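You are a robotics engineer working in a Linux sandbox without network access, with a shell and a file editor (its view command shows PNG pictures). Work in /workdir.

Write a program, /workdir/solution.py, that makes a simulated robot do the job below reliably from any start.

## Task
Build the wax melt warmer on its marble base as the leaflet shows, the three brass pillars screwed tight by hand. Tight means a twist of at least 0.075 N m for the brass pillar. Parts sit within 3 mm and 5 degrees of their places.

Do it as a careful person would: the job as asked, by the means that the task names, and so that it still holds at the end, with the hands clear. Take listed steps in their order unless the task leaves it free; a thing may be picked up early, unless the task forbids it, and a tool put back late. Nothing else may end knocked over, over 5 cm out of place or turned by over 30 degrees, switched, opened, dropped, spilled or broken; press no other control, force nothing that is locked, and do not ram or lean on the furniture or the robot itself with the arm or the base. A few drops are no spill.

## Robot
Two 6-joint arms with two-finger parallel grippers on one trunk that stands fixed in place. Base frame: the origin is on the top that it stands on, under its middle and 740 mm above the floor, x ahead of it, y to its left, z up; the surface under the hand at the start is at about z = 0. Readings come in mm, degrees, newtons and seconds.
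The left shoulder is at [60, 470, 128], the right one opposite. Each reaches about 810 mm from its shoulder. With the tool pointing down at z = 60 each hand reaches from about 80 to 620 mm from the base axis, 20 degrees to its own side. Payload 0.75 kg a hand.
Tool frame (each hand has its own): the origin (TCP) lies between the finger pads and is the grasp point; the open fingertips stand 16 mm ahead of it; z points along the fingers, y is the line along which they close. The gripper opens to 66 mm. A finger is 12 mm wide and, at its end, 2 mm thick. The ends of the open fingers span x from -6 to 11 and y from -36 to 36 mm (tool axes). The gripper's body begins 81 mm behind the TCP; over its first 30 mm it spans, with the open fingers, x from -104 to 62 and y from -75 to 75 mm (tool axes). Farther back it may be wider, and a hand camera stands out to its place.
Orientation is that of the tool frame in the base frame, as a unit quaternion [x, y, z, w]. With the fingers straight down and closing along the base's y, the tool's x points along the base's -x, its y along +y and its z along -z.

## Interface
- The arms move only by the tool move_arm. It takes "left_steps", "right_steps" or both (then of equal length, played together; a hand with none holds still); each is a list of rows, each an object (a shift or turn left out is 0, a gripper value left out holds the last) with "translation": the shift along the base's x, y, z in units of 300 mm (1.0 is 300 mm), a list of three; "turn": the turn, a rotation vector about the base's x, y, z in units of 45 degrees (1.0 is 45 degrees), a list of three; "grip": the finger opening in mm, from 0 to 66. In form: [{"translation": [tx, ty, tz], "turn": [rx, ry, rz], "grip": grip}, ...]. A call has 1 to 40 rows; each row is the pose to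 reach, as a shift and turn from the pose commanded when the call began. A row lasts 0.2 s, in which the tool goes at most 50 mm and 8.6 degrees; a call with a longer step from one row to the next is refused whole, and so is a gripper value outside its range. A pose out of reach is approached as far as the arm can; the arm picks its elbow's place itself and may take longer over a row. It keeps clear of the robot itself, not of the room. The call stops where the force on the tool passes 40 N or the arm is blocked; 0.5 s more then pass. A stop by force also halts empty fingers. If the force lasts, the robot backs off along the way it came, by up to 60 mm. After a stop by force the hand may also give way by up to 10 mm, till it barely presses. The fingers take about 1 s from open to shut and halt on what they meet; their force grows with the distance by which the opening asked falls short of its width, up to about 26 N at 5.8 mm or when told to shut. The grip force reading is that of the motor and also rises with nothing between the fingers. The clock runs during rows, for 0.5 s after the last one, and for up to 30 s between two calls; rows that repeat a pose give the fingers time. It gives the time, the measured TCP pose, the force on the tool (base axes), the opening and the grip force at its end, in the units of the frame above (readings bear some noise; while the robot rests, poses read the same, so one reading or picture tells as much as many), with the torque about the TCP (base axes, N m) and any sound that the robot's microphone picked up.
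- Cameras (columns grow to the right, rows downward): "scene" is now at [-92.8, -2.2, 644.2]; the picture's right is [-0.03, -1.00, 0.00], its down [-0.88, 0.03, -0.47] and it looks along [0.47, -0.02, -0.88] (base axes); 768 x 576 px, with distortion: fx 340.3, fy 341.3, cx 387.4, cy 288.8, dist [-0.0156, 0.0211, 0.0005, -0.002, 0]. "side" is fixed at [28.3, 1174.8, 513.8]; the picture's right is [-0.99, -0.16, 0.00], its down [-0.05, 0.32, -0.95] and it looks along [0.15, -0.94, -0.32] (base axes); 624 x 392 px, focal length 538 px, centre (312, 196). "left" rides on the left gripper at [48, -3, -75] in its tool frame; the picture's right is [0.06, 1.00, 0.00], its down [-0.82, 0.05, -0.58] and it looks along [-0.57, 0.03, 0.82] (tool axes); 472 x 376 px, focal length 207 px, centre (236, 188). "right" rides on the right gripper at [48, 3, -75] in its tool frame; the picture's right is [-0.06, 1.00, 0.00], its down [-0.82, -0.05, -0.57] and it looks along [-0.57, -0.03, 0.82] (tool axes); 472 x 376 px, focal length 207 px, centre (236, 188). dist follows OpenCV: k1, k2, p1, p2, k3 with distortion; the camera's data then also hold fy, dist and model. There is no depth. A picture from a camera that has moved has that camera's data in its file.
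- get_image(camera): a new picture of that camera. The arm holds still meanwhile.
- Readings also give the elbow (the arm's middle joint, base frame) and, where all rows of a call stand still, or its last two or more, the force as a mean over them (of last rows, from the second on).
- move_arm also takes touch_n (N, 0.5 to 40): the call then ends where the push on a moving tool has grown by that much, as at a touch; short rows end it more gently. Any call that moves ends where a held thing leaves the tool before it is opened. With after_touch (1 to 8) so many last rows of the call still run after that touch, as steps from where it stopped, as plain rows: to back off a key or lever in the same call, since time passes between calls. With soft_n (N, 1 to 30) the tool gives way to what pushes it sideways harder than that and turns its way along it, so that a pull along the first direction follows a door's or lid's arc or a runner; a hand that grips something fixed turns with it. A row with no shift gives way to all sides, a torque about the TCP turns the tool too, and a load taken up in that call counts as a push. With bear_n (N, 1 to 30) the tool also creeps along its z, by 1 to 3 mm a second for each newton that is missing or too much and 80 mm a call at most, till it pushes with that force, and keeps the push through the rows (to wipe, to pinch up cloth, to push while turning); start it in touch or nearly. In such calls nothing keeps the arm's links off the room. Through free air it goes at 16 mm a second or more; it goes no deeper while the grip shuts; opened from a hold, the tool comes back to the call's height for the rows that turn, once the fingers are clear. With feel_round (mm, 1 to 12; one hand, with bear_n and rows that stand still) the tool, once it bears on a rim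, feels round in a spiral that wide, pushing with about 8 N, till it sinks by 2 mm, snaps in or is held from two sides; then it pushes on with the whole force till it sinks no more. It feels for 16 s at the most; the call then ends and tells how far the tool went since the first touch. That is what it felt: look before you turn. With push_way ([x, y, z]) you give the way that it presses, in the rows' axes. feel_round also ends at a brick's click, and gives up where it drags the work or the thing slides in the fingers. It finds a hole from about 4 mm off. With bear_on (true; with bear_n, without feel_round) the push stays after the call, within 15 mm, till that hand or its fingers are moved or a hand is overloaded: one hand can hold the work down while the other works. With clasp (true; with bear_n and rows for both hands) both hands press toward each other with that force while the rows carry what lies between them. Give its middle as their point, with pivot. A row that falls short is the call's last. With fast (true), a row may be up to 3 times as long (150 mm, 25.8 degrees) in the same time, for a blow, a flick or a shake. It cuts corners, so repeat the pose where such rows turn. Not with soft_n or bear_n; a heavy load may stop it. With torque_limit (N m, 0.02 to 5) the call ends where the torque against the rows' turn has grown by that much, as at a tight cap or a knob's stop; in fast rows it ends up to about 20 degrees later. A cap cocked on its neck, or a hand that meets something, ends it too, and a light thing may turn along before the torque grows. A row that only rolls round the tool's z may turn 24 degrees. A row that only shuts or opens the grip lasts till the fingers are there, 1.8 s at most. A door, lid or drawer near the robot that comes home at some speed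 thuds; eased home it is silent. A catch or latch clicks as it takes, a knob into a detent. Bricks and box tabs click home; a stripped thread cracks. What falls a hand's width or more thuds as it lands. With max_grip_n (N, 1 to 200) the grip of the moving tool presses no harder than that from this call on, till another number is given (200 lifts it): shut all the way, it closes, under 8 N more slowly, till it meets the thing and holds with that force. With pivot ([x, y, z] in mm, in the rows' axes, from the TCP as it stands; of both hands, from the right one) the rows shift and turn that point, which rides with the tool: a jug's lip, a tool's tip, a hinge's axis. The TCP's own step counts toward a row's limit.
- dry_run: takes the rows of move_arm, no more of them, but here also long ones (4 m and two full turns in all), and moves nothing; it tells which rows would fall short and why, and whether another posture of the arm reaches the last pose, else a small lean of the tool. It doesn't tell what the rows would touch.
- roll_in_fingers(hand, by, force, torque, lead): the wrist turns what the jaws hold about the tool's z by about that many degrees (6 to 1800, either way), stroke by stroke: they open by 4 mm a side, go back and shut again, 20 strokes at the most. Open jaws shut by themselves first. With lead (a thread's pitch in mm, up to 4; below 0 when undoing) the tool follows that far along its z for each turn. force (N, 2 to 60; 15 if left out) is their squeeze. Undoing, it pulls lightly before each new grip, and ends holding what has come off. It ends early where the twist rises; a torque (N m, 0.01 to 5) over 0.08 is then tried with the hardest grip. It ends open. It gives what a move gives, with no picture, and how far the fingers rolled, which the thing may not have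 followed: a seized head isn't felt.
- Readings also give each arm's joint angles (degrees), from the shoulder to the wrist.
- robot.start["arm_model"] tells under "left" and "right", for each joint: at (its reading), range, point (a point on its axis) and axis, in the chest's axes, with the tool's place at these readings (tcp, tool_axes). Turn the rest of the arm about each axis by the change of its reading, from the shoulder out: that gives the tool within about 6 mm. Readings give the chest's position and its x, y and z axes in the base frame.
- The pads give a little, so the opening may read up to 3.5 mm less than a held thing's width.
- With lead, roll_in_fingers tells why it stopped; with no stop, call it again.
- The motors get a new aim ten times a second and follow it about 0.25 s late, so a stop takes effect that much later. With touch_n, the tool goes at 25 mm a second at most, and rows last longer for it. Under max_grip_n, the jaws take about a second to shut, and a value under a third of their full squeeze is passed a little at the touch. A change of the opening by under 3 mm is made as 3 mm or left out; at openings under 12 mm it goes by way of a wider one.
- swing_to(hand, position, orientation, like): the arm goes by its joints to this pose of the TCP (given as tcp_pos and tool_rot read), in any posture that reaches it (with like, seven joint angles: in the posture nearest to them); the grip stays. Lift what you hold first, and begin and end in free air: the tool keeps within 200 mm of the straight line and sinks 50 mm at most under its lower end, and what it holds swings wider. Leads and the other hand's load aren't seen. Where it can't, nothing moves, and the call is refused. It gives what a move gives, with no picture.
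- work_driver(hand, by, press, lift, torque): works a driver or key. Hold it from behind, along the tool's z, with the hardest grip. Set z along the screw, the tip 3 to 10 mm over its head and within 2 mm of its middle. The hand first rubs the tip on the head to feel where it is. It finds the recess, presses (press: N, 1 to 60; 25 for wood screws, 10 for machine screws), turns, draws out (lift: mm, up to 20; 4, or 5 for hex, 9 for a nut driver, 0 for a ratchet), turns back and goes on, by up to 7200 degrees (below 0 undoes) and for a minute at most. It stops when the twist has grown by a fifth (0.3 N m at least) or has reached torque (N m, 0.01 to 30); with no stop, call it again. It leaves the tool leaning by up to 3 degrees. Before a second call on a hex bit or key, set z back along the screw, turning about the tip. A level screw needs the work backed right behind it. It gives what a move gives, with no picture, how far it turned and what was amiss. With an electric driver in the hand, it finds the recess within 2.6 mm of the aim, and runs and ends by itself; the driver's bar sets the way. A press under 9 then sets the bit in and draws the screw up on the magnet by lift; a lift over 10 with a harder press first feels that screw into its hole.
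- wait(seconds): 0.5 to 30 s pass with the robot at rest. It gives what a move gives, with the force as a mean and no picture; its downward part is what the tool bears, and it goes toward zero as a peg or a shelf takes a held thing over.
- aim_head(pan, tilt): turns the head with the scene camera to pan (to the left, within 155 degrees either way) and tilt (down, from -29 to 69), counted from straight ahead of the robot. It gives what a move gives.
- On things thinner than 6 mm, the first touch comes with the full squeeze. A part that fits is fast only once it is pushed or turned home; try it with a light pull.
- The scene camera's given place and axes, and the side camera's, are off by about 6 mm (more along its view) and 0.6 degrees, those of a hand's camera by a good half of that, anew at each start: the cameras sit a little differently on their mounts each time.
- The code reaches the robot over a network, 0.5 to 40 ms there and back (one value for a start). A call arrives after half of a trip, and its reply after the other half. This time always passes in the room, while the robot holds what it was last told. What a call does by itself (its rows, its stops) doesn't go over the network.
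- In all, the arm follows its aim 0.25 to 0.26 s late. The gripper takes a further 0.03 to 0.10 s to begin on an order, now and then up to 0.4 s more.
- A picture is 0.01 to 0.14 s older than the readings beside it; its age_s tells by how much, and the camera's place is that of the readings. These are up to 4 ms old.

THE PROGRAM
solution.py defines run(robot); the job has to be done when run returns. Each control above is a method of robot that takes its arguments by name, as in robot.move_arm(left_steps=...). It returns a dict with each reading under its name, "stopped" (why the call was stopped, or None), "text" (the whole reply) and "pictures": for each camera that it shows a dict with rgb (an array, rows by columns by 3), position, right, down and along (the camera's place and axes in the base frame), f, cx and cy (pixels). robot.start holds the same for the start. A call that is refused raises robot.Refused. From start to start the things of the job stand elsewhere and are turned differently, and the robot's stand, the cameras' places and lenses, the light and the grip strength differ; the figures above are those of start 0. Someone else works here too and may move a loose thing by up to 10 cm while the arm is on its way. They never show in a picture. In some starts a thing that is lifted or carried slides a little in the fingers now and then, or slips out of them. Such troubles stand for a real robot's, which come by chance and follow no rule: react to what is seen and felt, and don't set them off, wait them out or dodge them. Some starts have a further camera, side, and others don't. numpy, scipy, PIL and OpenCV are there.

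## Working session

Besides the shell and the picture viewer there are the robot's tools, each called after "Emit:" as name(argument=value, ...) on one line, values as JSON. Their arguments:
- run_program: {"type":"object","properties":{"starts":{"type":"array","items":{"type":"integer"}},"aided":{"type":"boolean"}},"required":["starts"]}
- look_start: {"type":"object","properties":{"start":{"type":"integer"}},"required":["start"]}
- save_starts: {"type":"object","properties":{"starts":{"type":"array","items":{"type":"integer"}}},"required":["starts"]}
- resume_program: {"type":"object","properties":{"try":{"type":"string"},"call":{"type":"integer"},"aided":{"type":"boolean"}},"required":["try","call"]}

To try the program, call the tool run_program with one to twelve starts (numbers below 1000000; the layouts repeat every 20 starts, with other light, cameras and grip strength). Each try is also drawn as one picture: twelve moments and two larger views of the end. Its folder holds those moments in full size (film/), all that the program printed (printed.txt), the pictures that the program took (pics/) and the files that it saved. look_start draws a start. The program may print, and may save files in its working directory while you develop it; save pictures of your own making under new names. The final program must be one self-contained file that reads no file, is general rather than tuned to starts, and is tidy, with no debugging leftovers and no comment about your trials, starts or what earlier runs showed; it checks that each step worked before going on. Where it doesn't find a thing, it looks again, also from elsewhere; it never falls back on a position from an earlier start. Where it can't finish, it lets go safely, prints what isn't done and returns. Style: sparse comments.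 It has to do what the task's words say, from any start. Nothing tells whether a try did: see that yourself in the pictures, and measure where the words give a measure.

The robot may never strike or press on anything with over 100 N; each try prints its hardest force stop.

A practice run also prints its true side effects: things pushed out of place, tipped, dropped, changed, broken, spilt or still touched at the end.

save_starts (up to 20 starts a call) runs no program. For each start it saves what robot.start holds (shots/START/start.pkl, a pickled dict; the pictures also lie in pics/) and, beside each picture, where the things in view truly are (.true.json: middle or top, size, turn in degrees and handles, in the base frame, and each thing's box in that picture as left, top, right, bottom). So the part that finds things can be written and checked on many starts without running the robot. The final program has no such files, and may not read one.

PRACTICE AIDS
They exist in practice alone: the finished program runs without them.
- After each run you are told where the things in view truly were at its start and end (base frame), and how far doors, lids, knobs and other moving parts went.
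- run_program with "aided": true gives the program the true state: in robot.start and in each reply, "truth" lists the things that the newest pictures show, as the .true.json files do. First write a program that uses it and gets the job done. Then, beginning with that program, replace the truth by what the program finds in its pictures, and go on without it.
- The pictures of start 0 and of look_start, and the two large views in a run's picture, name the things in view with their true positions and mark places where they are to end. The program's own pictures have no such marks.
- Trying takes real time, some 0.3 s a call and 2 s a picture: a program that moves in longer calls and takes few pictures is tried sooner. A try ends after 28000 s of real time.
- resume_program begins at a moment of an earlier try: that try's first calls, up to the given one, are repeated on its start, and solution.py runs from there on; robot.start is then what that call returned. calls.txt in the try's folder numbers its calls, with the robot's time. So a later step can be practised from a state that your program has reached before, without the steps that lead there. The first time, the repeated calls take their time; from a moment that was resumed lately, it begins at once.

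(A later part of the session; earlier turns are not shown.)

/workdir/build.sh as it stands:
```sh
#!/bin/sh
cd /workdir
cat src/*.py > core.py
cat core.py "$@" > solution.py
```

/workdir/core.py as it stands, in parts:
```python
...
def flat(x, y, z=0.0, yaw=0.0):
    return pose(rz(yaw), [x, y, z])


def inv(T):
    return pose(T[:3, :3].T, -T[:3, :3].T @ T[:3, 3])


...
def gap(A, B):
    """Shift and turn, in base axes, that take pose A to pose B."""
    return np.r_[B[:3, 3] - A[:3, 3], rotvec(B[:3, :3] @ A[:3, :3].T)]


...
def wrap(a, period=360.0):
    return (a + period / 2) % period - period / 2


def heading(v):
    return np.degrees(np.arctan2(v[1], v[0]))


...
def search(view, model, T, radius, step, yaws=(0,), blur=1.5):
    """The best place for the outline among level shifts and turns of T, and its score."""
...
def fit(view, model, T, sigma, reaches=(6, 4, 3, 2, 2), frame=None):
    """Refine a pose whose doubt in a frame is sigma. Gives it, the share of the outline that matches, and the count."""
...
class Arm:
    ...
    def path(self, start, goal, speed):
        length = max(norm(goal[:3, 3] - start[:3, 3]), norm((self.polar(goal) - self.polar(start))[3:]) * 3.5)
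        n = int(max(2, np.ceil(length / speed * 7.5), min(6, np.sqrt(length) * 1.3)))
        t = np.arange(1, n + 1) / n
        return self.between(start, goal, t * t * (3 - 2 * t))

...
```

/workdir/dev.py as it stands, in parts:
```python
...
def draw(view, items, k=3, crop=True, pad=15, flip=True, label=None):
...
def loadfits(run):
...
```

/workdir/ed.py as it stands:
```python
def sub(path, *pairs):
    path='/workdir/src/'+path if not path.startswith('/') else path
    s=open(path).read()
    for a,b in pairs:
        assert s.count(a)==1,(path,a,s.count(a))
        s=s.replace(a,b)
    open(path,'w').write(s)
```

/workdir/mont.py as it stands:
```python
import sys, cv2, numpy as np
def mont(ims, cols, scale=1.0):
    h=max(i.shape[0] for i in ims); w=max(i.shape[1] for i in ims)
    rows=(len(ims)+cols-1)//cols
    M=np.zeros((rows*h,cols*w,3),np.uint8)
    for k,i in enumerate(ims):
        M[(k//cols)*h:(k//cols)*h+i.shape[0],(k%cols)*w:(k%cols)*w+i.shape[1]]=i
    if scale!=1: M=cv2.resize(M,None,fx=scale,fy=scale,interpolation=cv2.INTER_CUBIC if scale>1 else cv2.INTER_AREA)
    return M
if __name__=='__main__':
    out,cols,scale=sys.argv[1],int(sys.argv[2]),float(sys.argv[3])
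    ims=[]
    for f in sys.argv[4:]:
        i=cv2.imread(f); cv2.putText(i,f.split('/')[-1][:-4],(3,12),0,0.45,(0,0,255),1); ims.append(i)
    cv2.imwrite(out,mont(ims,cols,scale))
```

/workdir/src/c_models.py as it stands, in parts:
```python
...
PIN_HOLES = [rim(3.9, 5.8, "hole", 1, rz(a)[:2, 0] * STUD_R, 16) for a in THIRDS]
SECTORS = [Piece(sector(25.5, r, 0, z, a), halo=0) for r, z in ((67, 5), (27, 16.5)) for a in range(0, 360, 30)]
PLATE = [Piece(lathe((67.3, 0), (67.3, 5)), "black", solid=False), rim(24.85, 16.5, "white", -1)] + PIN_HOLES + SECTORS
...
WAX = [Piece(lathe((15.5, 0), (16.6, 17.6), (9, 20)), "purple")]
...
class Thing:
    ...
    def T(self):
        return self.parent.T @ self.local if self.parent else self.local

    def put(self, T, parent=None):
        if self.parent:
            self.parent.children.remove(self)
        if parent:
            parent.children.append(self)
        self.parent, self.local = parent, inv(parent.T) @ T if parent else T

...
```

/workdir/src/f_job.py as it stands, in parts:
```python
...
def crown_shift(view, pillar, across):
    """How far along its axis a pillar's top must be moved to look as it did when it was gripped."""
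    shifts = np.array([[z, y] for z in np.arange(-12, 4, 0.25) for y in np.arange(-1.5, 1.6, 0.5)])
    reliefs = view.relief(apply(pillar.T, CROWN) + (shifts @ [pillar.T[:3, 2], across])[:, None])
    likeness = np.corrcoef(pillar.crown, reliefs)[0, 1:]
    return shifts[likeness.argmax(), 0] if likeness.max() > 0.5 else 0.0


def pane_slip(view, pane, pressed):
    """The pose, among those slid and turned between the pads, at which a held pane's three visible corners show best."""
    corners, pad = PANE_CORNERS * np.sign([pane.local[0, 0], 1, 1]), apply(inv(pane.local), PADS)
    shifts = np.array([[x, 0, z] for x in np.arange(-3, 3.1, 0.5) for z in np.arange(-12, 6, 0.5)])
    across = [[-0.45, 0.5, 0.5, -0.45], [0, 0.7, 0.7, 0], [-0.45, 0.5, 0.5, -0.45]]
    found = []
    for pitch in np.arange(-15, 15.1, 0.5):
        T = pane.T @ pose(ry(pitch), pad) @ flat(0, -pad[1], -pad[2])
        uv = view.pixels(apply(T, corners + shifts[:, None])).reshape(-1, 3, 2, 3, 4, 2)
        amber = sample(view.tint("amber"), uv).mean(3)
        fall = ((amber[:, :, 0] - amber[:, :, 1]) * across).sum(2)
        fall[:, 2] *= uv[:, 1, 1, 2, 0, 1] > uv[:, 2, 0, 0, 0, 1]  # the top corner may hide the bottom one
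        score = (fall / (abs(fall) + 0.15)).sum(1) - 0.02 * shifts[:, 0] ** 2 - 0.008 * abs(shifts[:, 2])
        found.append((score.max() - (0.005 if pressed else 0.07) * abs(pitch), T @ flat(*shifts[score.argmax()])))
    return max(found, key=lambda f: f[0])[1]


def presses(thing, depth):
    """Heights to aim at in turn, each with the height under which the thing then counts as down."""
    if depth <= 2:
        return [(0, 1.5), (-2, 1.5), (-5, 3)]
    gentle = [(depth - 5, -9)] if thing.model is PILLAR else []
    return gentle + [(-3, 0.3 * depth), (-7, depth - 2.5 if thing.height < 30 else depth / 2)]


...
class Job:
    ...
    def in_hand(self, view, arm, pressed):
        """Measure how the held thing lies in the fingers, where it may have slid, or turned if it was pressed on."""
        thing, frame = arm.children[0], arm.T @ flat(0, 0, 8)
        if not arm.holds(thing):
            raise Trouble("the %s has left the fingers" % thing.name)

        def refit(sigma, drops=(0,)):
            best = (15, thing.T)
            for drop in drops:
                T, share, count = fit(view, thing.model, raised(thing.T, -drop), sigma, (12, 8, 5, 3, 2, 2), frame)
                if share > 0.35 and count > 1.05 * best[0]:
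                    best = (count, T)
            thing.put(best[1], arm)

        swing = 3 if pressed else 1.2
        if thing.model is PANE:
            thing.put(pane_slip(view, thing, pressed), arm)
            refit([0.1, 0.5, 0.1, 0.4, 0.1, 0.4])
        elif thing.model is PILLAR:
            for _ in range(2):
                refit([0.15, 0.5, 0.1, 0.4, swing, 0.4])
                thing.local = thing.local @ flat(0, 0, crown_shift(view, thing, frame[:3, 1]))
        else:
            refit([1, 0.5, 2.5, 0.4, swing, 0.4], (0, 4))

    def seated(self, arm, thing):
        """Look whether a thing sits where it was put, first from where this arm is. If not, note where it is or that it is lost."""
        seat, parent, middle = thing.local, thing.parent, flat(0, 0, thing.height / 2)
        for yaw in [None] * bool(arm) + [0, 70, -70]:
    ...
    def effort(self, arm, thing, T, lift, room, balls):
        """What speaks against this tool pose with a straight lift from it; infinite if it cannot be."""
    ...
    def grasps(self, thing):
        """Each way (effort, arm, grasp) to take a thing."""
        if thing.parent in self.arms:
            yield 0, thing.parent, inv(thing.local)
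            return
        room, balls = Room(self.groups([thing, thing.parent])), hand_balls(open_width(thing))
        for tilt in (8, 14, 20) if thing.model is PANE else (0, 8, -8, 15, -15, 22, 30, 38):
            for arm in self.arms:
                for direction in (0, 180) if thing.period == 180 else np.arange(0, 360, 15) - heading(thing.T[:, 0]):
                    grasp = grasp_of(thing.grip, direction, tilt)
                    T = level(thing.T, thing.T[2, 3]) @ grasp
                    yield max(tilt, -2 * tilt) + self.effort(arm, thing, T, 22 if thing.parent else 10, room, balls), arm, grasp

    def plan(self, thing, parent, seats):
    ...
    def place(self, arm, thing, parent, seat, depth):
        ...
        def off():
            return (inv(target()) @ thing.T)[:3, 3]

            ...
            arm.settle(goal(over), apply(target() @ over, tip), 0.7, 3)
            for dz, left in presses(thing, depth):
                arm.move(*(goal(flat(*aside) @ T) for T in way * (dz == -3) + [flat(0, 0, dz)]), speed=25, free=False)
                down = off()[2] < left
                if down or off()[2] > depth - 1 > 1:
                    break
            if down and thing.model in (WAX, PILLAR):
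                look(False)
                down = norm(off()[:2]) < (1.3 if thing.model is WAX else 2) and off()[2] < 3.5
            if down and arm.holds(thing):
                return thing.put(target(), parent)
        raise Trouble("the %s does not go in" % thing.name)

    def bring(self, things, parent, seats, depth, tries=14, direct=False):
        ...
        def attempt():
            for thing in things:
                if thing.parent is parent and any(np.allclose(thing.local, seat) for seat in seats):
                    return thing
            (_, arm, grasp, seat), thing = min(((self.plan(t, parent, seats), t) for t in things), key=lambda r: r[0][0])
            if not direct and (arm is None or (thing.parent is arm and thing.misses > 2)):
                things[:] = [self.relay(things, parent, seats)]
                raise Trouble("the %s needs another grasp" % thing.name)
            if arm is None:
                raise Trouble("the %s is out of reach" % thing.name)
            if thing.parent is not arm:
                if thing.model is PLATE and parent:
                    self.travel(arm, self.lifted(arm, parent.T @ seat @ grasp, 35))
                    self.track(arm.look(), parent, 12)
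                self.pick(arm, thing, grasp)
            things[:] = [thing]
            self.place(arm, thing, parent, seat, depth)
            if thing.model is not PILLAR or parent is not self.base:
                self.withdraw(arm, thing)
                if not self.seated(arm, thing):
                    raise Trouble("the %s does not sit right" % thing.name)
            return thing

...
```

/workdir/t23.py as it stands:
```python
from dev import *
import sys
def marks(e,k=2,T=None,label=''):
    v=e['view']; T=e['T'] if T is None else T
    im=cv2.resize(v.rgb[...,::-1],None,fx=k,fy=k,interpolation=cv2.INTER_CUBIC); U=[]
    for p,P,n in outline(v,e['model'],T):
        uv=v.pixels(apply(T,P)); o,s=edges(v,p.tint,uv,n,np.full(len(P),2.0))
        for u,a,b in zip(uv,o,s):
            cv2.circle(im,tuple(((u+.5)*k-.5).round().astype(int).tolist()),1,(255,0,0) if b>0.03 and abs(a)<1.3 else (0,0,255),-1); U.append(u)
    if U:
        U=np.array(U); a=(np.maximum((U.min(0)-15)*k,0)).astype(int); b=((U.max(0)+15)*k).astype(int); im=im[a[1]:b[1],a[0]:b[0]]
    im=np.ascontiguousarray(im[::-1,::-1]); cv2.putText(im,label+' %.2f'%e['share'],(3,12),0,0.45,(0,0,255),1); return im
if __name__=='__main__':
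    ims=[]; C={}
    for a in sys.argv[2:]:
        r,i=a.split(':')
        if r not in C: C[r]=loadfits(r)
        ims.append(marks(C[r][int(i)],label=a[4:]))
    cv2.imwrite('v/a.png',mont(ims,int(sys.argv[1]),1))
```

```bash
cd /workdir && sed -n '246,266p;290,323p' runs/027_start31/log.txt | grep -v in_hand | cut -c1-150; python t23.py 3 027_start31:129 027_start31:131 027_start31:134 027_start31:137 027_start31:139 027_start31:144 027_start31:156 027_start31:188 027_start31:204
```

```text
      fit127 seated sight marble base 0.86 387 [-0.2 -1.2  0.1 -0.4 -0.6 -0.1]
      fit128 seated sight amber pane 0.98 60 [ 0.9 -0.  -0.2  0.3 -0.3 -0.5]
 seated True amber pane 0.98 [ 0.9 -0.  -0.2  0.3 -0.3 -0.5]
CK 9 390
      fit129 track sight marble base 0.83 264 [ 0.4  0.5  1.9  0.2 -0.2 -0.1]
      fit130 track sight top plate 0.99 250 [-1.2  0.2 -1.9 -0.3 -0.3  0.6]
      fit131 track sight top plate 0.98 249 [-0.  -0.  -0.1 -0.1 -0.1  0.1]
 pick t821 c401 f132 l top plate tilt 22 open 55.4 [-0.8  0.1 -1.  -0.4 -0.5 -0.1]
  SLID t827 c403 f134 top plate [ 2.8 -0.5  2.4  0.  -0.1 -0. ]
   down (0, 0) -3 [-2.2 -0.9  7.1 -0.1  1.  -0.2] [0.7, -0.8, 15.3]
   down (0, 0) -7 [-2.6 -1.   6.9 -0.2  1.7 -0.2] [1.3, -0.3, 17.2]
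 place t835 c408 f136 top plate
      fit136 seated sight marble base 0.21 3 [ 0.   0.5 -0.2 -0.   0.   0. ]
      fit137 seated sight top plate 0.94 230 [ 2.2 -0.6  4.8  5.2 -3.  -2.3]
      fit138 seated sight marble base 0.75 60 [-1.1 -0.6  0.4 -0.1 -0.1 -0.7]
      fit139 seated sight top plate 0.87 170 [ 2.6 -1.1  5.2  5.3 -3.  -1.8]
 seated False top plate 0.87 [ 2.6 -1.1  5.2  5.3 -3.  -1.8]
head pan, tilt: [14.9, 52.5]
      fit140 track sight marble base 0.99 239 [ 0.4  0.4  1.3 -0.1 -0.2 -0.2]
      fit141 track sight marble base 0.94 221 [ 0.1  0.4  1.4  0.  -0.  -0.6]
 pick t857 c422 f142 l top plate tilt 22 open 55.2 [ 0.7  2.1  0.2 -5.   3.2  1.8]
   down (0, 0) -3 [-3.4 -1.   8.  -0.4  1.6 -0. ] [0.7, -1.3, 12.6]
   down (0, 0) -7 [-4.  -1.1  8.1 -0.3  2.1  0.1] [-0.1, 1.4, 16.0]
   down (0, 0) -3 [-2.2  0.3  8.5 -0.2  1.2 -0.3] [0.4, 0.1, 11.3]
   down (0, 0) -7 [-3.   0.2  8.2 -0.4  1.8 -0.2] [1.0, 0.4, 14.7]
   down (0, 0) -3 [-3.5 -0.9  8.6 -0.2  1.5 -0.3] [1.0, 0.7, 14.3]
   down (0, 0) -7 [-4.1 -1.   8.4 -0.3  2.  -0.1] [0.0, 1.1, 15.1]
   down (0, 1.5) -3 [-3.1 -0.1  8.8 -0.3  1.5 -0.2] [0.8, -0.1, 11.8]
   down (0, 1.5) -7 [-4.1 -0.2  8.6 -0.3  1.9 -0.1] [1.4, 1.1, 13.1]
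   down (0, -1.5) -3 [-3.  -2.9  8.5 -0.2  1.4  0. ] [0.2, -1.6, 12.6]
   down (0, -1.5) -7 [-3.9 -3.   8.3 -0.4  2.  -0. ] [3.0, -2.0, 13.6]
   down (1.5, 0) -3 [-1.7 -0.2  8.7 -0.4  1.3 -0.1] [0.8, 0.0, 12.7]
   down (1.5, 0) -7 [-2.8 -0.2  8.2 -0.6  2.  -0.1] [2.9, -1.9, 14.8]
   down (-1.5, 0) -3 [-4.2 -0.6  8.4 -0.5  1.3 -0.2] [0.6, 2.5, 13.5]
   down (-1.5, 0) -7 [-5.3 -1.1  8.7 -0.4  1.8 -0.3] [0.8, 2.1, 15.4]
```

View /workdir/v/a.png

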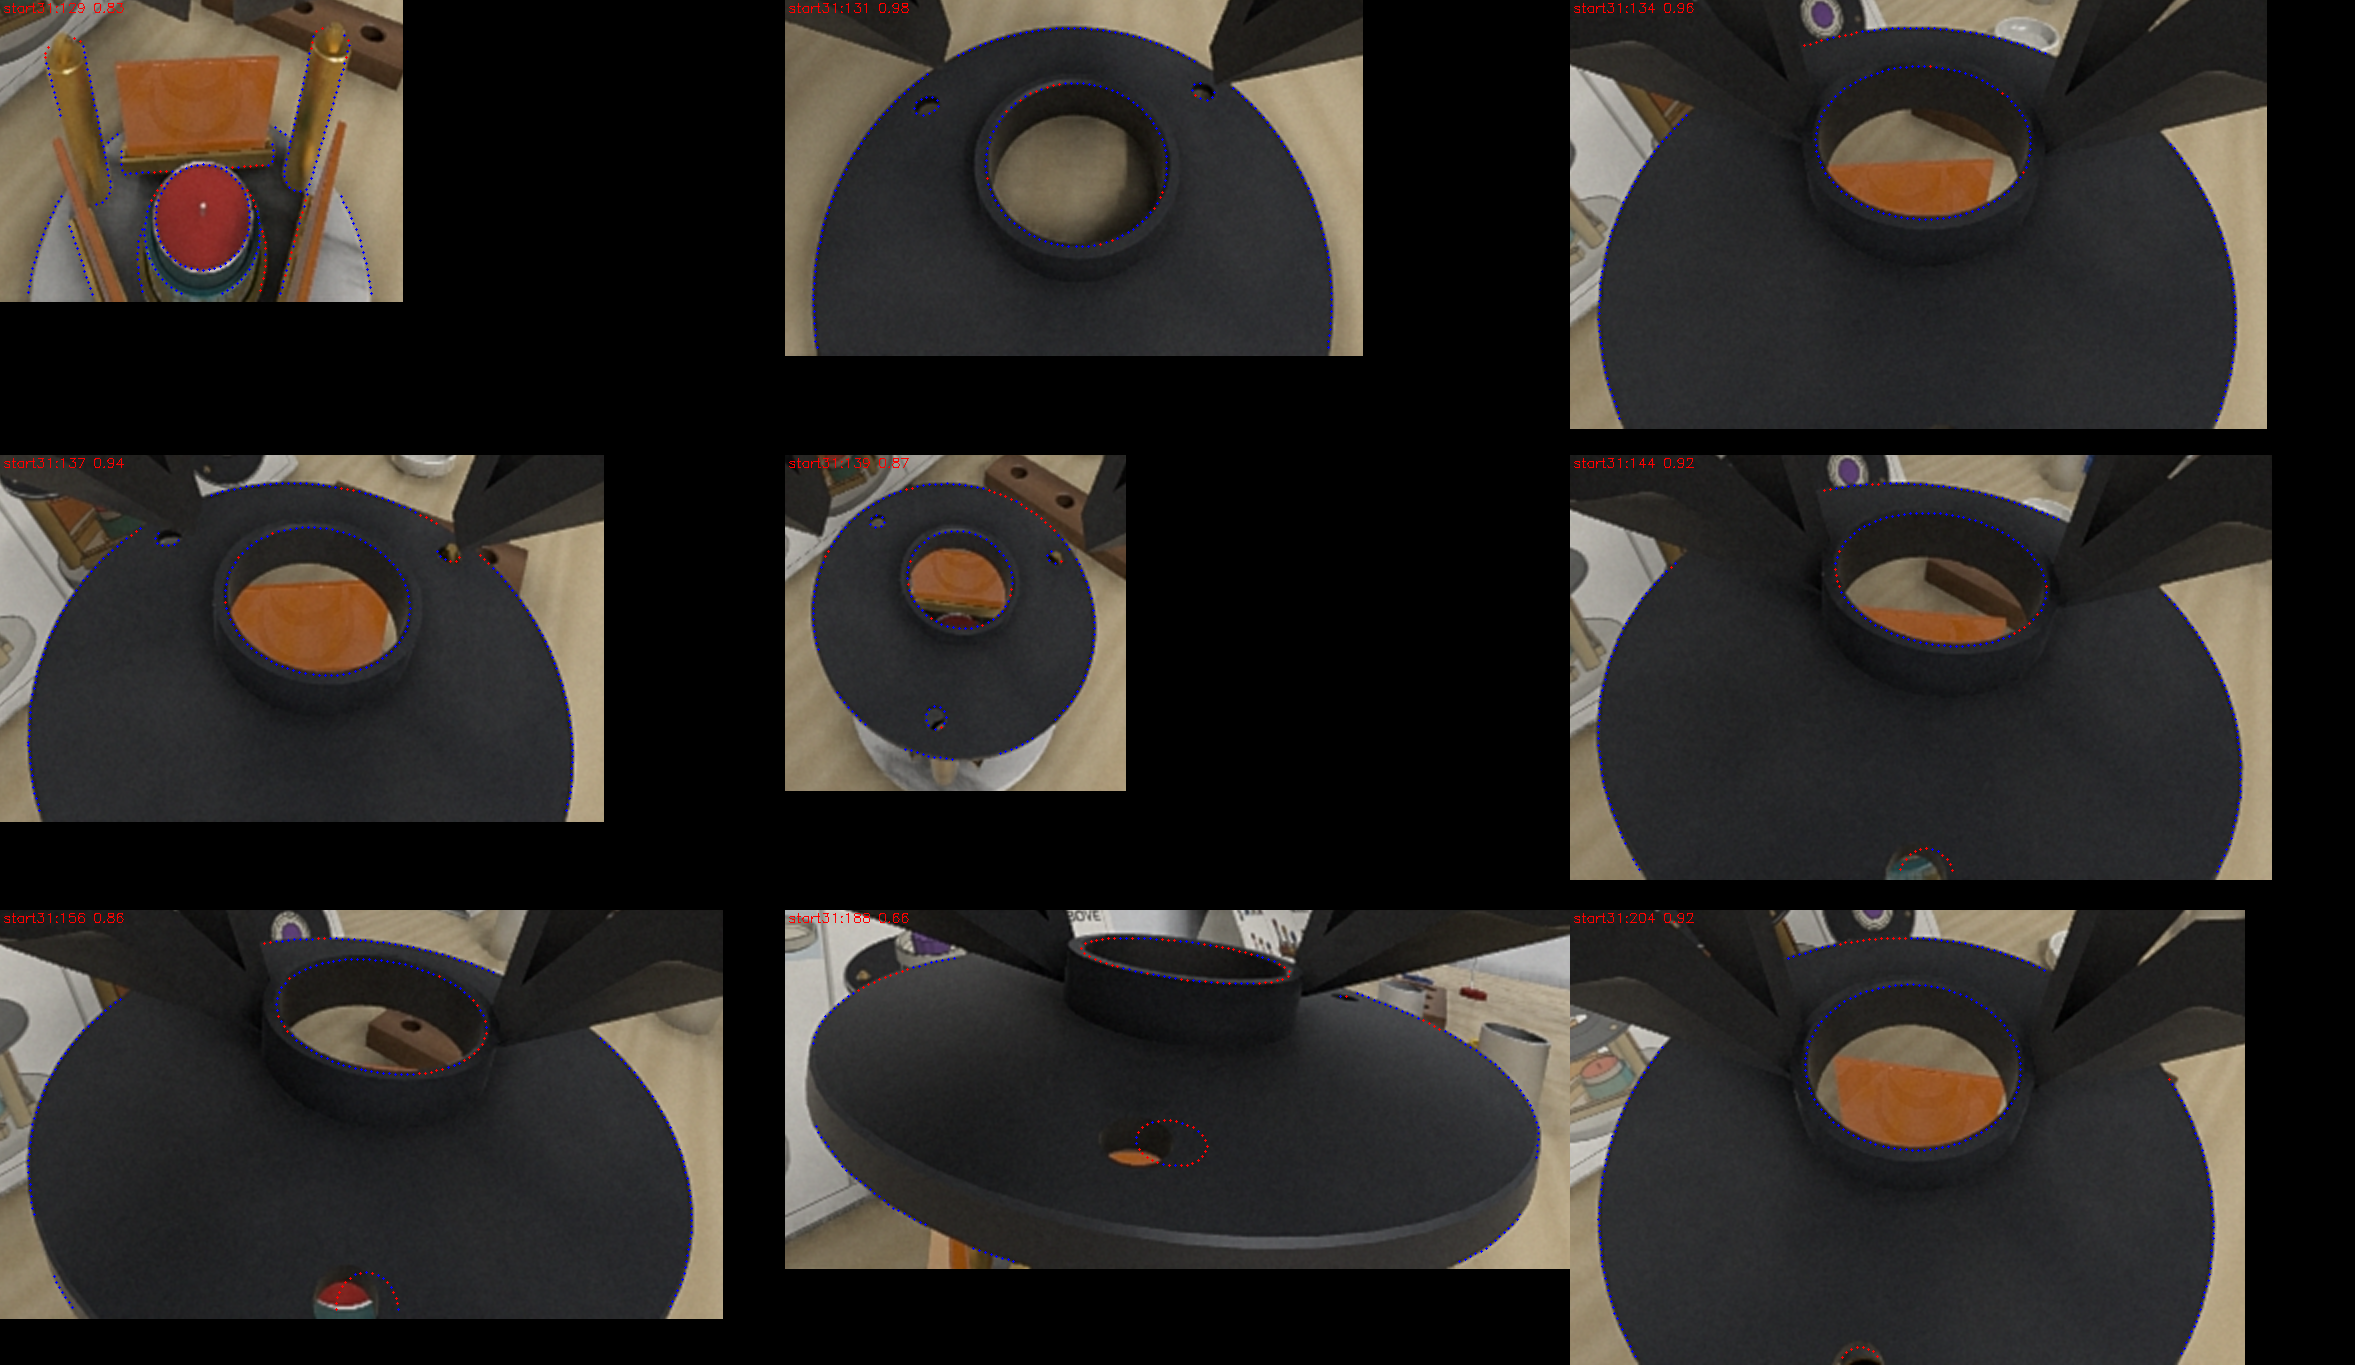

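```bash
cd /workdir && for d in runs/02[57]_start*; do echo -n "$(basename $d | cut -c3,10-) "; awk '/^CK 9/{f=1} /^CK 10/{f=0} f' $d/log.txt | grep -E "pick|down|seated (True|False)" | head -7 | sed -E 's/ +/ /g; s/ pick t[0-9]+ c[0-9]+ (f[0-9]+) (.) top plate tilt ([0-9]+).*/\1 \2 tilt\3/; s/ down \(0, 0\)//; s/\] \[.*/]/; s/ seated//; s/top plate//' | tr '\n' ' '; echo; done
```

```text
521 
524 
525 f104 r tilt8  -3 [ 0.1 0.5 -0.3 -0.2 -0.2 0.1]  True  0.94 [ 0.2 1. -0.4 -0.8 -0.1 0.8] 
528 f108 r tilt22  -3 [ 0.3 -0.2 9.1 -0.5 -0.8 -0.1]  -3 [ 1. -0.4 9.4 -0.6 -1.3 -0.1]  -3 [ 0.1 -0.1 8.8 -0.6 -0.9 0.1]  -7 [-0. -1.8 7.7 -0.8 -1.2 -0.5]  down (0, 1.5) -3 [ 0.8 1. 9.3 -0.6 -1.1 -0.1]  down (0, -1.5) -3 [-2.4 -1.4 3.5 -0. -0.1 -0.3] 
532 f128 r tilt30  -3 [-0.4 0.3 9.4 1. -0.2 -0.5]  -3 [ 0.8 2.6 8.2 0.8 -0.8 0.2]  -7 [ 1. 2.7 8.1 1.2 -0.9 0.2]  -3 [ 0.6 0.8 7.5 0.7 -0.3 -0.1]  -7 [ 0.7 1.3 6.9 1.1 -0.8 0.1]  True  0.88 [-0.7 -0. 0.1 -0.6 -0.4 -0.7] 
536 f109 l tilt38  -3 [-1.3 4. 10.6 1.6 0.9 -0.7]  -3 [-0.8 2.5 10.8 1.2 0.9 -0.8]  -3 [-1.1 2.7 10.6 1.1 1. -0.4]  down (0, 1.5) -3 [-1.8 3.9 10.3 1.3 1.1 -0.7]  down (0, -1.5) -3 [-1. 0.9 10.5 1.3 0.8 -0.4]  down (1.5, 0) -3 [ 0.5 2.5 10.1 1. 0.8 -0.4] 
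720 f122 r tilt0  -3 [-0.4 0.6 -1.2 0. 0.3 0.5]  True  0.95 [ 1.1 0.3 0.1 -0.7 0.2 -0.1] 
721 f119 r tilt38  -3 [-0.4 -0.1 0.1 0.1 -0.1 0.1]  True  0.97 [-0.3 -0.2 0.1 -0. -0. -0. ] 
722 f114 r tilt0  -3 [-0.7 0.1 -0.6 -0.2 -0.1 0.3]  True  0.92 [-0.8 0.3 -0.7 -1. -0.4 0.6] 
723 f117 r tilt22  -3 [ 0.7 1.3 10. 1.1 -0.4 -0.1]  -3 [ 0.4 3.1 8.2 1.2 -0.3 0.1]  -7 [ 0.6 4.2 7.3 1.7 -0.4 0. ]  False  0.91 [ 4.2 4.1 3.5 1.8 5.7 -3.4] f131 l tilt0  -3 [ 1.1 1.2 -2. -0.1 -0.3 0.5] 
724 f119 r tilt38  -3 [-0.2 1.9 5. 0.6 -0.4 -0.1]  -7 [ 0.4 2.3 4.8 1. -0.7 -0. ]  True  0.91 [-1. 0.3 -1.3 -0.3 -0.1 -1.3] 
726 f120 l tilt22  -3 [ 1. 0.4 -1.8 -0. -0. 0.2]  True  0.96 [-0.3 0.1 -1.9 -0.3 -0.5 0.4] 
729 f114 r tilt22  -3 [-0.5 -0.4 -0.8 0.1 -0.2 -0. ]  True  0.91 [-1.9 -1.3 -0.2 0.1 -0.4 -0.6] 
730 f124 r tilt22  -3 [ 0.7 -0.2 5.2 -0.6 -0.5 -0.1]  -7 [ 1. -0.3 -1.6 -0.7 -0.3 0.6]  True  0.88 [-0.6 0.1 -0.9 0.3 -0.3 -0.6] 
731 f132 l tilt22  -3 [-2.2 -0.9 7.1 -0.1 1. -0.2]  -7 [-2.6 -1. 6.9 -0.2 1.7 -0.2]  False  0.87 [ 2.6 -1.1 5.2 5.3 -3. -1.8] f142 l tilt22  -3 [-3.4 -1. 8. -0.4 1.6 -0. ]  -7 [-4. -1.1 8.1 -0.3 2.1 0.1] 
736 f375 r tilt38  -3 [ 1.9 -0.7 7.7 -0.4 -0.7 0.1]  -7 [ 2.2 -0.9 6.8 -1. -1. 0.5]  True  0.94 [-1.6 -0.7 0.2 -0.2 -0.2 -0.4] 
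```

```bash
cd /workdir && cat > t48.py <<'EOF'
from dev import *
import os
ims=[]
for d in sorted(glob.glob('runs/027_start*')):
    run=os.path.basename(d); F=loadfits(run); last=None; n=0
    for i,e in enumerate(F):
        if e['who']=='in_hand' and e['name']=='top plate' and e['rgb'] is not last:
            last=e['rgb']; n+=1
            if n>5: continue
            v=e['view']; T=e['T']
            sc=[search(v,PIN_HOLES+SECTORS,T@flat(0,0,0,a),0,1)[0] for a in np.arange(-10,10.1,0.5)]
            k=np.argmax(sc); a=np.arange(-10,10.1,0.5)[k]
            T2,share,count=fit(v,PIN_HOLES+SECTORS,T@flat(0,0,0,a),[0.1,0.1,0.1,0.1,0.1,1],(3,2,2))
            L=inv(e['frame'])@T
            print(run[-2:],i,'hole az %.0f'%wrap(heading(L[:,0]),120),'best %.1f %.2f at0 %.2f'%(a,sc[k],sc[20]),'fit %.1f'%gap(T,T2)[5],'%.2f'%share,count)
            if n==2: ims.append(draw(v,[(PLATE,T)],k=1.3,crop=False,label=run[-2:]))
cv2.imwrite('v/a.png',mont(ims,4,1))
EOF
python t48.py
```

```text
20 122 hole az -6 best 0.0 0.26 at0 0.26 fit -0.0 0.48 12
20 124 hole az -6 best 0.0 0.30 at0 0.30 fit 0.1 0.52 13
21 119 hole az 10 best 0.0 0.20 at0 0.20 fit -0.1 0.41 9
21 121 hole az 10 best 0.0 0.22 at0 0.22 fit -0.1 0.33 7
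22 114 hole az -52 best -1.5 0.62 at0 0.49 fit -1.6 0.60 32
22 116 hole az -52 best -1.0 0.60 at0 0.53 fit -1.1 0.57 30
23 117 hole az 6 best -2.0 0.13 at0 0.10 fit -2.0 0.29 4
23 119 hole az 6 best -1.0 0.16 at0 0.13 fit -1.0 0.31 4
23 121 hole az 6 best -4.0 0.17 at0 0.01 fit -3.5 0.31 4
23 131 hole az 8 best 0.0 0.28 at0 0.28 fit -0.1 0.37 10
23 133 hole az 8 best 0.0 0.30 at0 0.30 fit -0.2 0.41 11
24 119 hole az 3 best -0.5 0.18 at0 0.18 fit -0.7 0.29 6
24 121 hole az 3 best -0.5 0.19 at0 0.18 fit -0.8 0.38 8
26 120 hole az -12 best 0.0 0.09 at0 0.09 fit 0.3 0.33 5
26 122 hole az -12 best 0.0 0.11 at0 0.11 fit 0.2 0.47 7
29 114 hole az -33 best 0.0 0.63 at0 0.63 fit -0.3 0.70 37
29 116 hole az -33 best 0.0 0.62 at0 0.62 fit -0.2 0.64 34
30 124 hole az 4 best -0.5 0.11 at0 0.11 fit -1.0 0.27 3
30 126 hole az 4 best -0.5 0.09 at0 0.09 fit -1.1 0.33 4
31 132 hole az -8 best 10.0 0.04 at0 0.01 fit 10.0 0.27 3
31 134 hole az -8 best -0.5 0.05 at0 0.02 fit -0.5 0.00 0
31 142 hole az -2 best -1.5 0.13 at0 0.05 fit -0.9 0.38 5
31 144 hole az -2 best -3.0 0.12 at0 0.04 fit -2.7 0.43 6
31 146 hole az -2 best -3.5 0.14 at0 0.05 fit -3.3 0.33 5
36 375 hole az 15 best 0.0 0.50 at0 0.50 fit 0.0 0.60 33
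36 377 hole az 15 best 0.0 0.51 at0 0.51 fit -0.0 0.62 35
```

View /workdir/v/a.png

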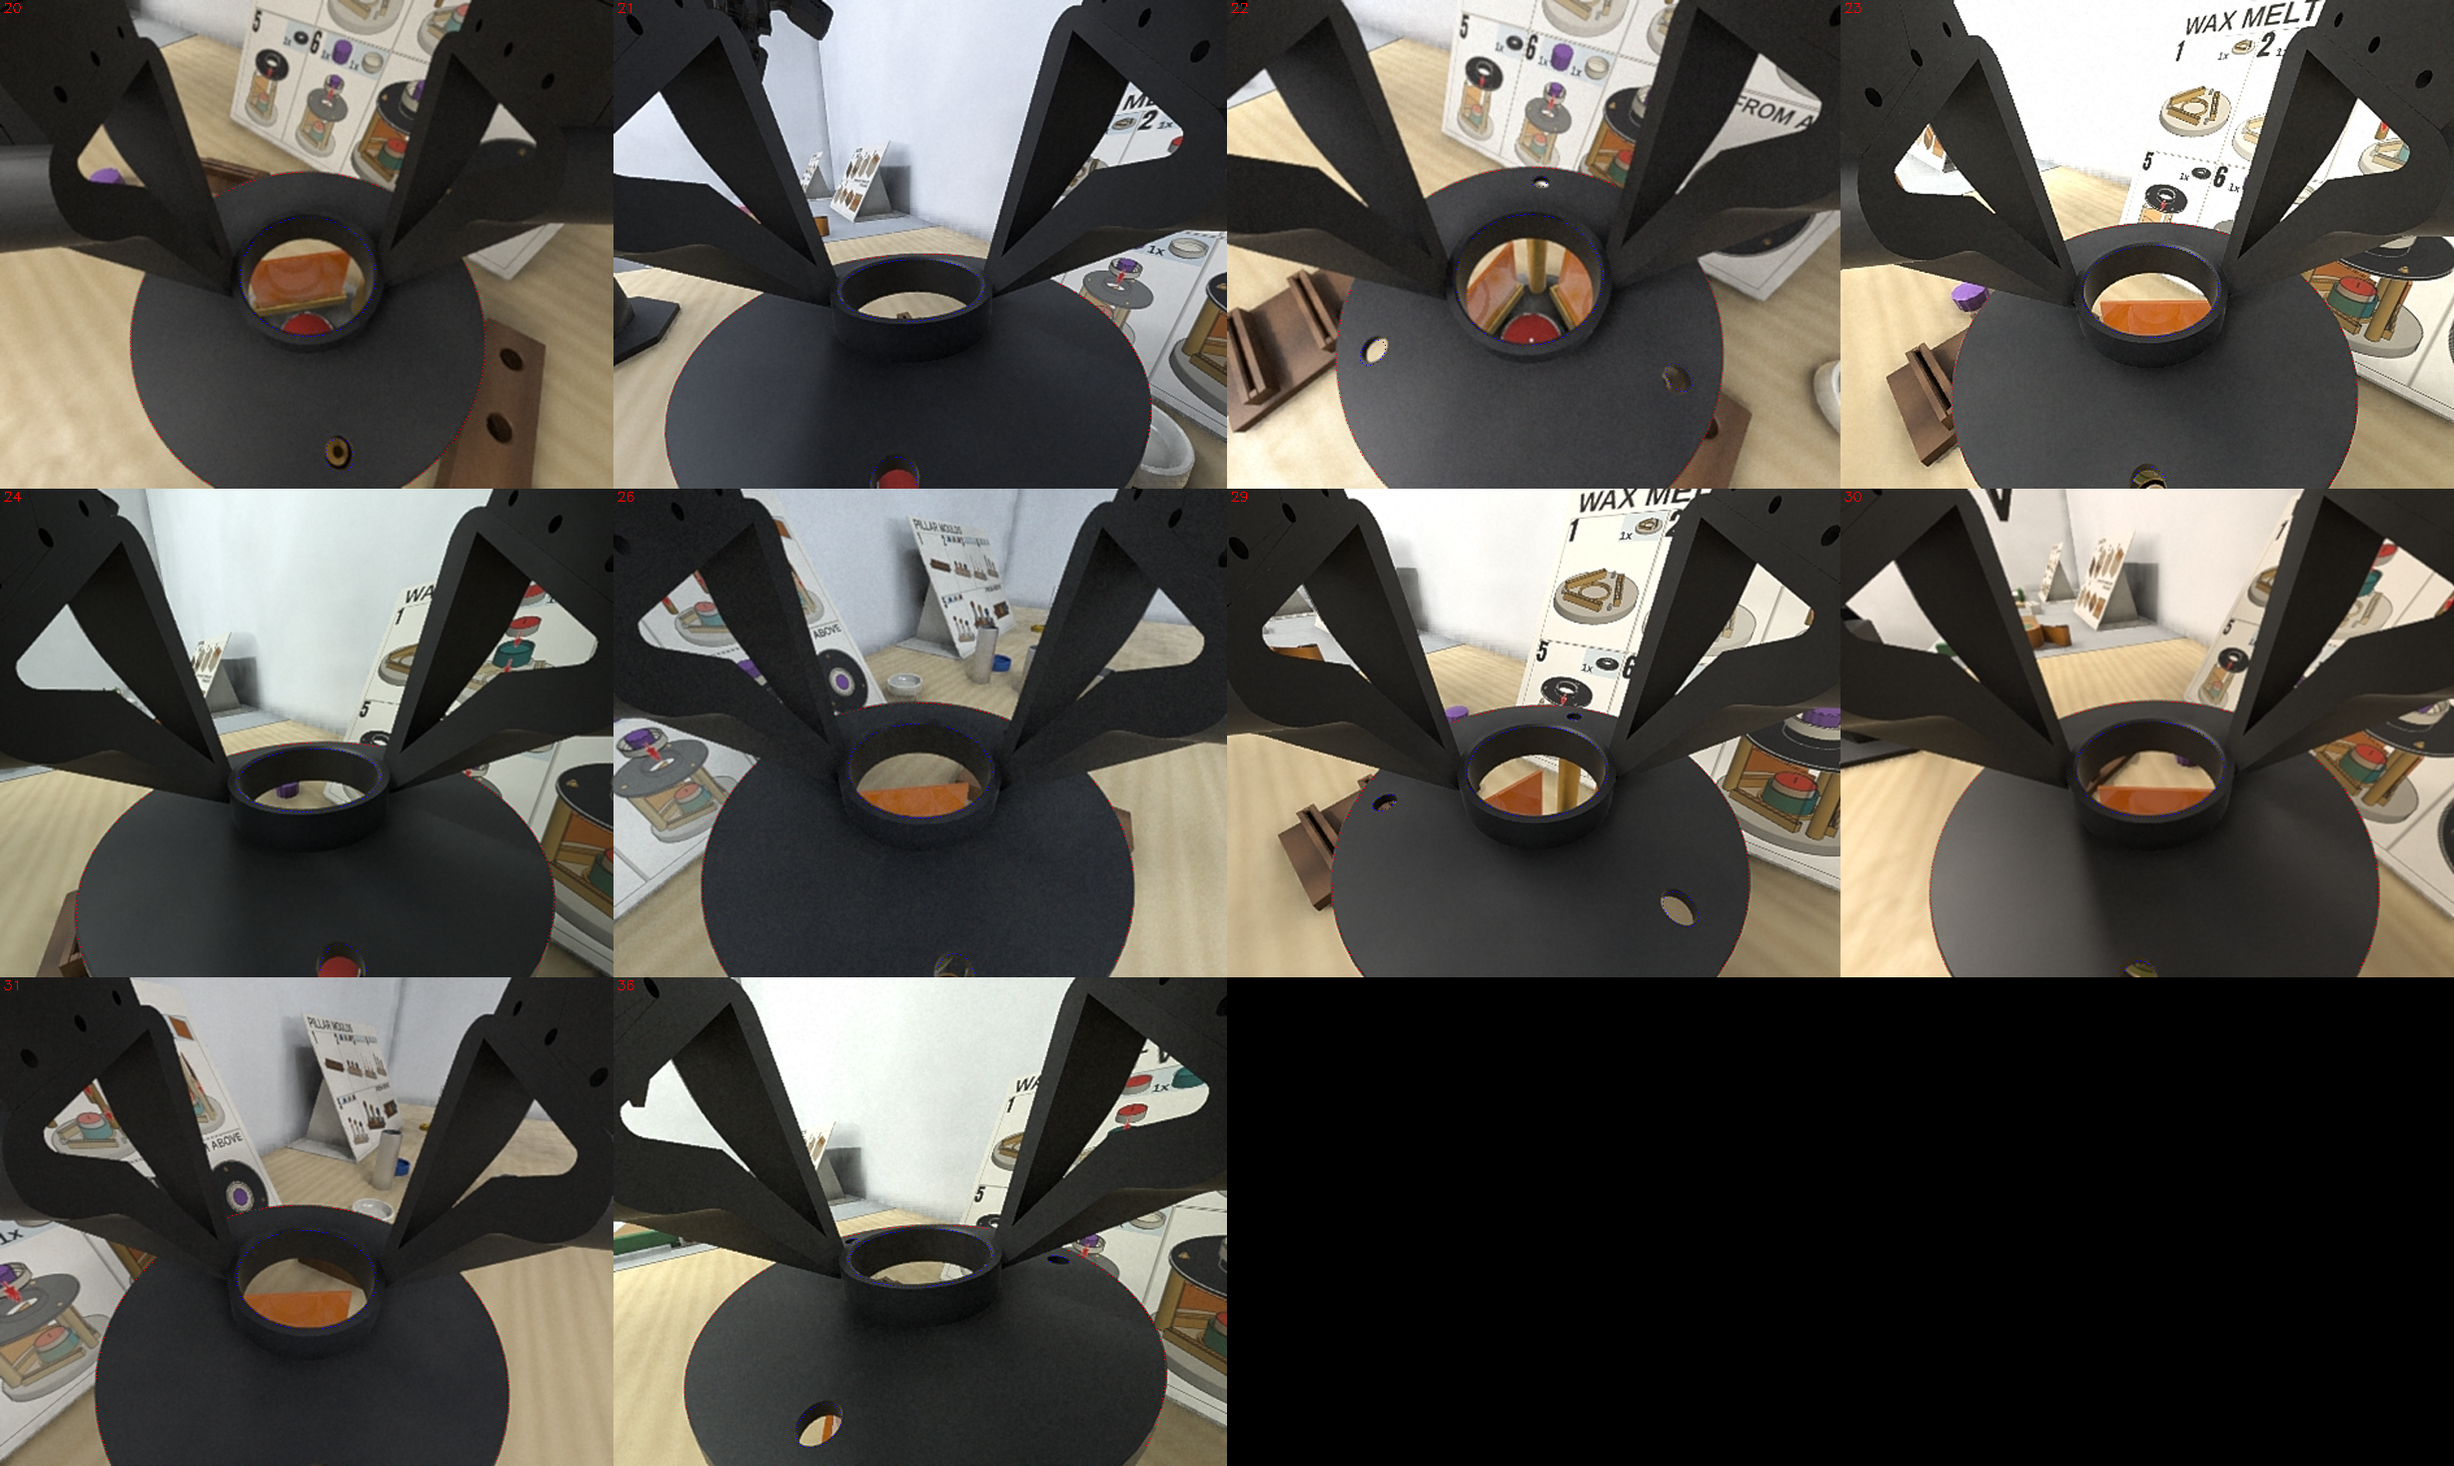

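```bash
cd /workdir && python - <<'EOF'
from ed import sub
sub('f_job.py',('''            refit([1, 0.5, 2.5, 0.4, swing, 0.4], (0, 4))
''','''            refit([1, 0.5, 2.5, 0.4, swing, 0.4], (0, 4))
        if thing.model is PLATE:
            score, T = search(view, PIN_HOLES + SECTORS, thing.T, 0, 1, np.arange(-6, 6.1, 0.5))
            thing.put(T if score > 0.1 else thing.T, arm)
'''),
('''                    yield max(tilt, -2 * tilt) + self.effort(arm, thing, T, 22 if thing.parent else 10, room, balls), arm, grasp
''','''                    awkward = max(tilt, -2 * tilt)
                    if thing.model is PLATE:
                        awkward += max(0, 20 - abs(wrap(direction - 60, 120)))  # its holes would be out of the camera's sight
                    yield awkward + self.effort(arm, thing, T, 22 if thing.parent else 10, room, balls), arm, grasp
'''),
('(thing.parent is arm and thing.misses > 2)','(thing.parent is arm and thing.misses > (0 if thing.model is PLATE else 1))'))
EOF
grep -n -B8 -A12 "SLID.*holder" runs/027_start24/log.txt | cut -c1-140; for s in 23 29; do awk '/^CK 11/{f=1} f' runs/027_start$s/log.txt | cut -c1-130; done
```

```text
9-      fit8 calibrate sight marble base 0.84 252 [-0.7 -1.2 -0.2  0.5  0.4  0.2]
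10-      fit9 calibrate sight marble base 0.94 417 [-0.1 -0.1 -0.5 -0.5 -0.   0.1]
11-[array([ 1.1, -0.2,  0.5, -2.4, -2.6,  2.4]), array([ 0.2, -0.2,  0.3, -0.7, -2.5,  1.6])] [ 6.3 -2.2  0. ] []
12-CK 1 30
13-      fit10 track sight teal holder 1.00 79 [ 0.  -0.3  0.3 -0.1 -0.  -0. ]
14- pick t103 c36 f11 l teal holder tilt 0 open 44.9 [ 0.4  0.  -0.9 -0.   0.1 -0.2]
15-      fit11 in_hand refit teal holder 0.36 37 [ 1.5  0.3  6.6  0.  -0.6  0. ]
16-      fit12 in_hand refit teal holder 0.97 95 [0.9 0.1 9.  0.  0.4 0. ]
17:  SLID t109 c38 f13 teal holder [ 0.9  0.1 13.   0.   0.4  0. ]
18-      fit13 track sight marble base 0.91 380 [-0.8  0.9 -0.3 -0.5 -0.6 -0. ]
19-      fit14 in_hand refit teal holder 0.97 94 [-0.1  0.1  0.6 -0.   0.1 -0. ]
20-      fit15 in_hand refit teal holder 0.68 54 [-1.2  0.2  4.1 -0.   0.7  0. ]
21-      fit16 track sight marble base 0.89 375 [ 0.2  0.  -0.6 -0.5 -0.5 -0. ]
22-   down (0, 0) -3 [ 0.4 -0.3 -0.2 -0.2 -0.   0. ] [0.4, -2.6, 13.7]
23- place t118 c45 f17 teal holder
24-      fit17 seated sight marble base 0.92 389 [ 0.1 -0.4 -0.6 -0.5 -0.4  0. ]
25-      fit18 seated sight teal holder 0.96 76 [ 0.2 -0.2  0.5  0.4 -0.1  0. ]
26- seated True teal holder 0.96 [ 0.2 -0.2  0.5  0.4 -0.1  0. ]
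27-CK 2 48
28-      fit19 track sight night light 1.00 60 [ 0.  -1.2 -0.2 -0.   0.   0. ]
29-      fit20 track sight night light 1.00 62 [-0.1 -0.1 -0.1 -0.   0.   0. ]
CK 11 418
      fit146 track sight wax melt 0.90 53 [-1.1 -0.4  0.1  0.  -0.   0. ]
 pick t785 c425 f147 l wax melt tilt 0 open 31.5 [-0.6  0.  -1.3 -0.1 -0.1  0. ]
      fit147 in_hand refit wax melt 0.83 64 [ 0.4 -0.1 -1.3  0.   0.  -0. ]
      fit148 in_hand refit wax melt 0.78 60 [ 0.1 -0.1 -4.9  0.  -0.1  0. ]
      fit149 track sight marble base 0.95 226 [ 1.4 -0.5 -1.8  0.1 -0.7  0.3]
      fit150 in_hand refit wax melt 0.79 61 [ 0.6 -0.   0.3  0.   0.1  0. ]
      fit151 in_hand refit wax melt 0.79 61 [ 0.3  0.  -3.2 -0.   0.2  0. ]
      fit152 track sight marble base 0.94 256 [ 1.9  0.2 -1.6  0.1 -0.7 -0.1]
   down (0, 0) 0 [-0.2 -0.6  2.8 -0.3 -0.2 -0.1] [6.5, -9.0, 2.9]
   down (0, 0) -2 [-0.1 -0.6  2.2 -0.4 -0.1  0. ] [-4.3, 4.5, 4.6]
   down (0, 0) -5 [ 0.6 -1.3  0.1 -0.5 -0.2  0.3] [1.2, -2.7, 10.3]
      fit153 in_hand refit wax melt 0.70 55 [ 0.   0.1 -1.8 -0.   0.1  0. ]
      fit154 in_hand refit wax melt 0.72 56 [-0.3  0.1 -5.3 -0.   0.1  0. ]
      fit155 track sight marble base 0.95 261 [ 2.1  0.  -1.7  0.1 -0.7 -0. ]
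      fit156 in_hand refit wax melt 0.82 65 [ 0.5 -0.1 -0.2 -0.   0.7  0. ]
      fit157 in_hand refit wax melt 0.78 62 [ 0.3 -0.  -3.8  0.   0.7 -0. ]
      fit158 track sight marble base 0.95 259 [ 2.2  0.1 -1.7  0.1 -0.7 -0.1]
   down (0, 0) 0 [-0.5 -0.5  2.5 -0.3 -0.2 -0. ] [4.2, -7.2, 0.6]
   down (0, 0) -2 [-0.6 -0.6  2.  -0.3 -0.2 -0. ] [-3.1, 3.6, 4.7]
   down (0, 0) -5 [-0.1 -1.3  1.8 -0.5 -0.3 -0. ] [-1.3, -1.4, 11.8]
      fit159 in_hand refit wax melt 0.78 62 [ 0.3 -0.1 -0.7  0.   0.2 -0. ]
      fit160 in_hand refit wax melt 0.77 61 [-0.1 -0.1 -4.   0.   0.  -0. ]
      fit161 track sight marble base 0.96 264 [ 1.7  0.  -1.9  0.2 -0.6  0. ]
 place t812 c443 f162 wax melt
      fit162 seated sight marble base 0.95 259 [ 1.2  0.1 -2.1  0.2 -0.7  0. ]
      fit163 seated sight wax melt 0.93 38 [ 0.8 -1.2  2.1  0.2 -0.2  0. ]
 seated True wax melt 0.93 [ 0.8 -1.2  2.1  0.2 -0.2  0. ]
CK 11 366
      fit129 track sight wax melt 0.97 66 [ 0.6  0.2 -0.2  0.   0.   0. ]
      fit130 track sight wax melt 0.94 62 [-0.1 -0.2 -0.2  0.  -0.   0. ]
 pick t687 c375 f131 l wax melt tilt 8 open 31.9 [-0.4 -0.1 -1.3  0.1 -0.  -0.2]
      fit131 in_hand refit wax melt 0.78 63 [-0.1  0.   0.7 -0.   0.1  0. ]
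      fit132 in_hand refit wax melt 0.80 64 [-0.8  0.  -3.  -0.  -0.1  0. ]
      fit133 track sight marble base 0.94 191 [ 2.  -0.4 -0.3  0.1 -0.7  0.6]
      fit134 in_hand refit wax melt 0.76 64 [ 0.2 -0.1 -1.2  0.   0.  -0. ]
      fit135 in_hand refit wax melt 0.72 59 [-0.5 -0.1 -4.8 -0.  -0.2  0. ]
      fit136 track sight marble base 0.97 222 [ 1.7 -0.1 -0.2 -0.  -0.6 -0.1]
   down (0, 0) 0 [ 1.3  0.   2.   0.1 -0.3  0.3] [-1.6, 2.8, 5.9]
   down (0, 0) -2 [ 1.8  0.1  1.5  0.  -0.5  0.3] [2.1, -3.5, 13.2]
   down (0, 0) -5 [ 2.4 -0.   0.2 -0.  -0.7  0.3] [2.0, -4.1, 13.3]
      fit137 in_hand refit wax melt 0.80 66 [-0.2  0.   0.1 -0.   0.2  0. ]
      fit138 in_hand refit wax melt 0.80 65 [-0.9  0.1 -3.7 -0.  -0.1  0. ]
      fit139 track sight marble base 0.98 248 [ 1.6  0.1 -0.4  0.1 -0.6  0.1]
      fit140 in_hand refit wax melt 0.75 63 [ 0.7 -0.3 -1.6  0.   1.1 -0. ]
      fit141 in_hand refit wax melt 0.74 62 [-0.1 -0.2 -5.2  0.   0.4 -0. ]
      fit142 track sight marble base 0.97 212 [ 2.4  0.1 -0.4  0.1 -0.6 -0.1]
   down (0, 0) 0 [ 0.5 -0.4  2.  -0.2 -0.3 -0. ] [-3.2, 2.8, 3.4]
   down (0, 0) -2 [ 0.5 -0.4  2.  -0.2 -0.3 -0. ] [-0.3, 0.5, 8.0]
   down (0, 0) -5 [ 0.9 -0.8  0.7 -0.3 -0.5  0.1] [1.4, -3.4, 12.8]
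      fit143 in_hand refit wax melt 0.79 66 [-0.2  0.2  0.3 -0.   0.2  0. ]
      fit144 in_hand refit wax melt 0.77 65 [-1.   0.3 -3.4 -0.1 -0.1  0. ]
      fit145 track sight marble base 0.98 249 [ 1.4 -0.1 -0.5  0.  -0.5  0. ]
      fit146 in_hand refit wax melt 0.61 52 [ 0.1  0.1 -0.8 -0.  -0.2  0. ]
      fit147 in_hand refit wax melt 0.62 53 [-0.7  0.2 -4.3 -0.  -0.9  0. ]
      fit148 track sight marble base 0.96 225 [ 0.8  0.  -0.3  0.1 -0.6  0.3]
   down (0, 0) 0 [ 0.7 -0.6  1.5 -0.1 -0.3 -0.1] [2.1, -2.2, 11.5]
      fit149 in_hand refit wax melt 0.78 66 [-0.1 -0.1  0.7  0.   0.2 -0. ]
      fit150 in_hand refit wax melt 0.76 64 [-0.9 -0.  -3.  -0.  -0.1  0. ]
      fit151 track sight marble base 0.97 246 [ 1.9 -0.3 -0.1  0.  -0.6 -0.2]
 place t725 c400 f152 wax melt
      fit152 seated sight marble base 0.95 248 [ 0.5  0.5  0.   0.1 -0.6  0.3]
      fit153 seated sight wax melt 1.00 43 [ 0.5 -0.4  0.9  0.1 -0.2  0. ]
 seated True wax melt 1.00 [ 0.5 -0.4  0.9  0.1 -0.2  0. ]
```

```bash
cd /workdir && python - <<'EOF'
from ed import sub
sub('f_job.py',('swing, 0.4], (0, 4))','swing, 0.4], (0, 4, 9))'),
('for z in np.arange(-12, 6, 0.5)])','for z in np.arange(-17, 6, 0.5)])'),
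('for z in np.arange(-12, 4, 0.25)','for z in np.arange(-17, 4, 0.25)'),
('[(0, 1.5), (-2, 1.5), (-5, 3)]','[(0, 2), (-2, 2.8), (-5, 3.5)]'),
('and off()[2] < 3.5','and off()[2] < (4.5 if thing.model is WAX else 3.5)'))
EOF
./build.sh dbg.py; python -c "import solution"
```

```text
(no output)
```

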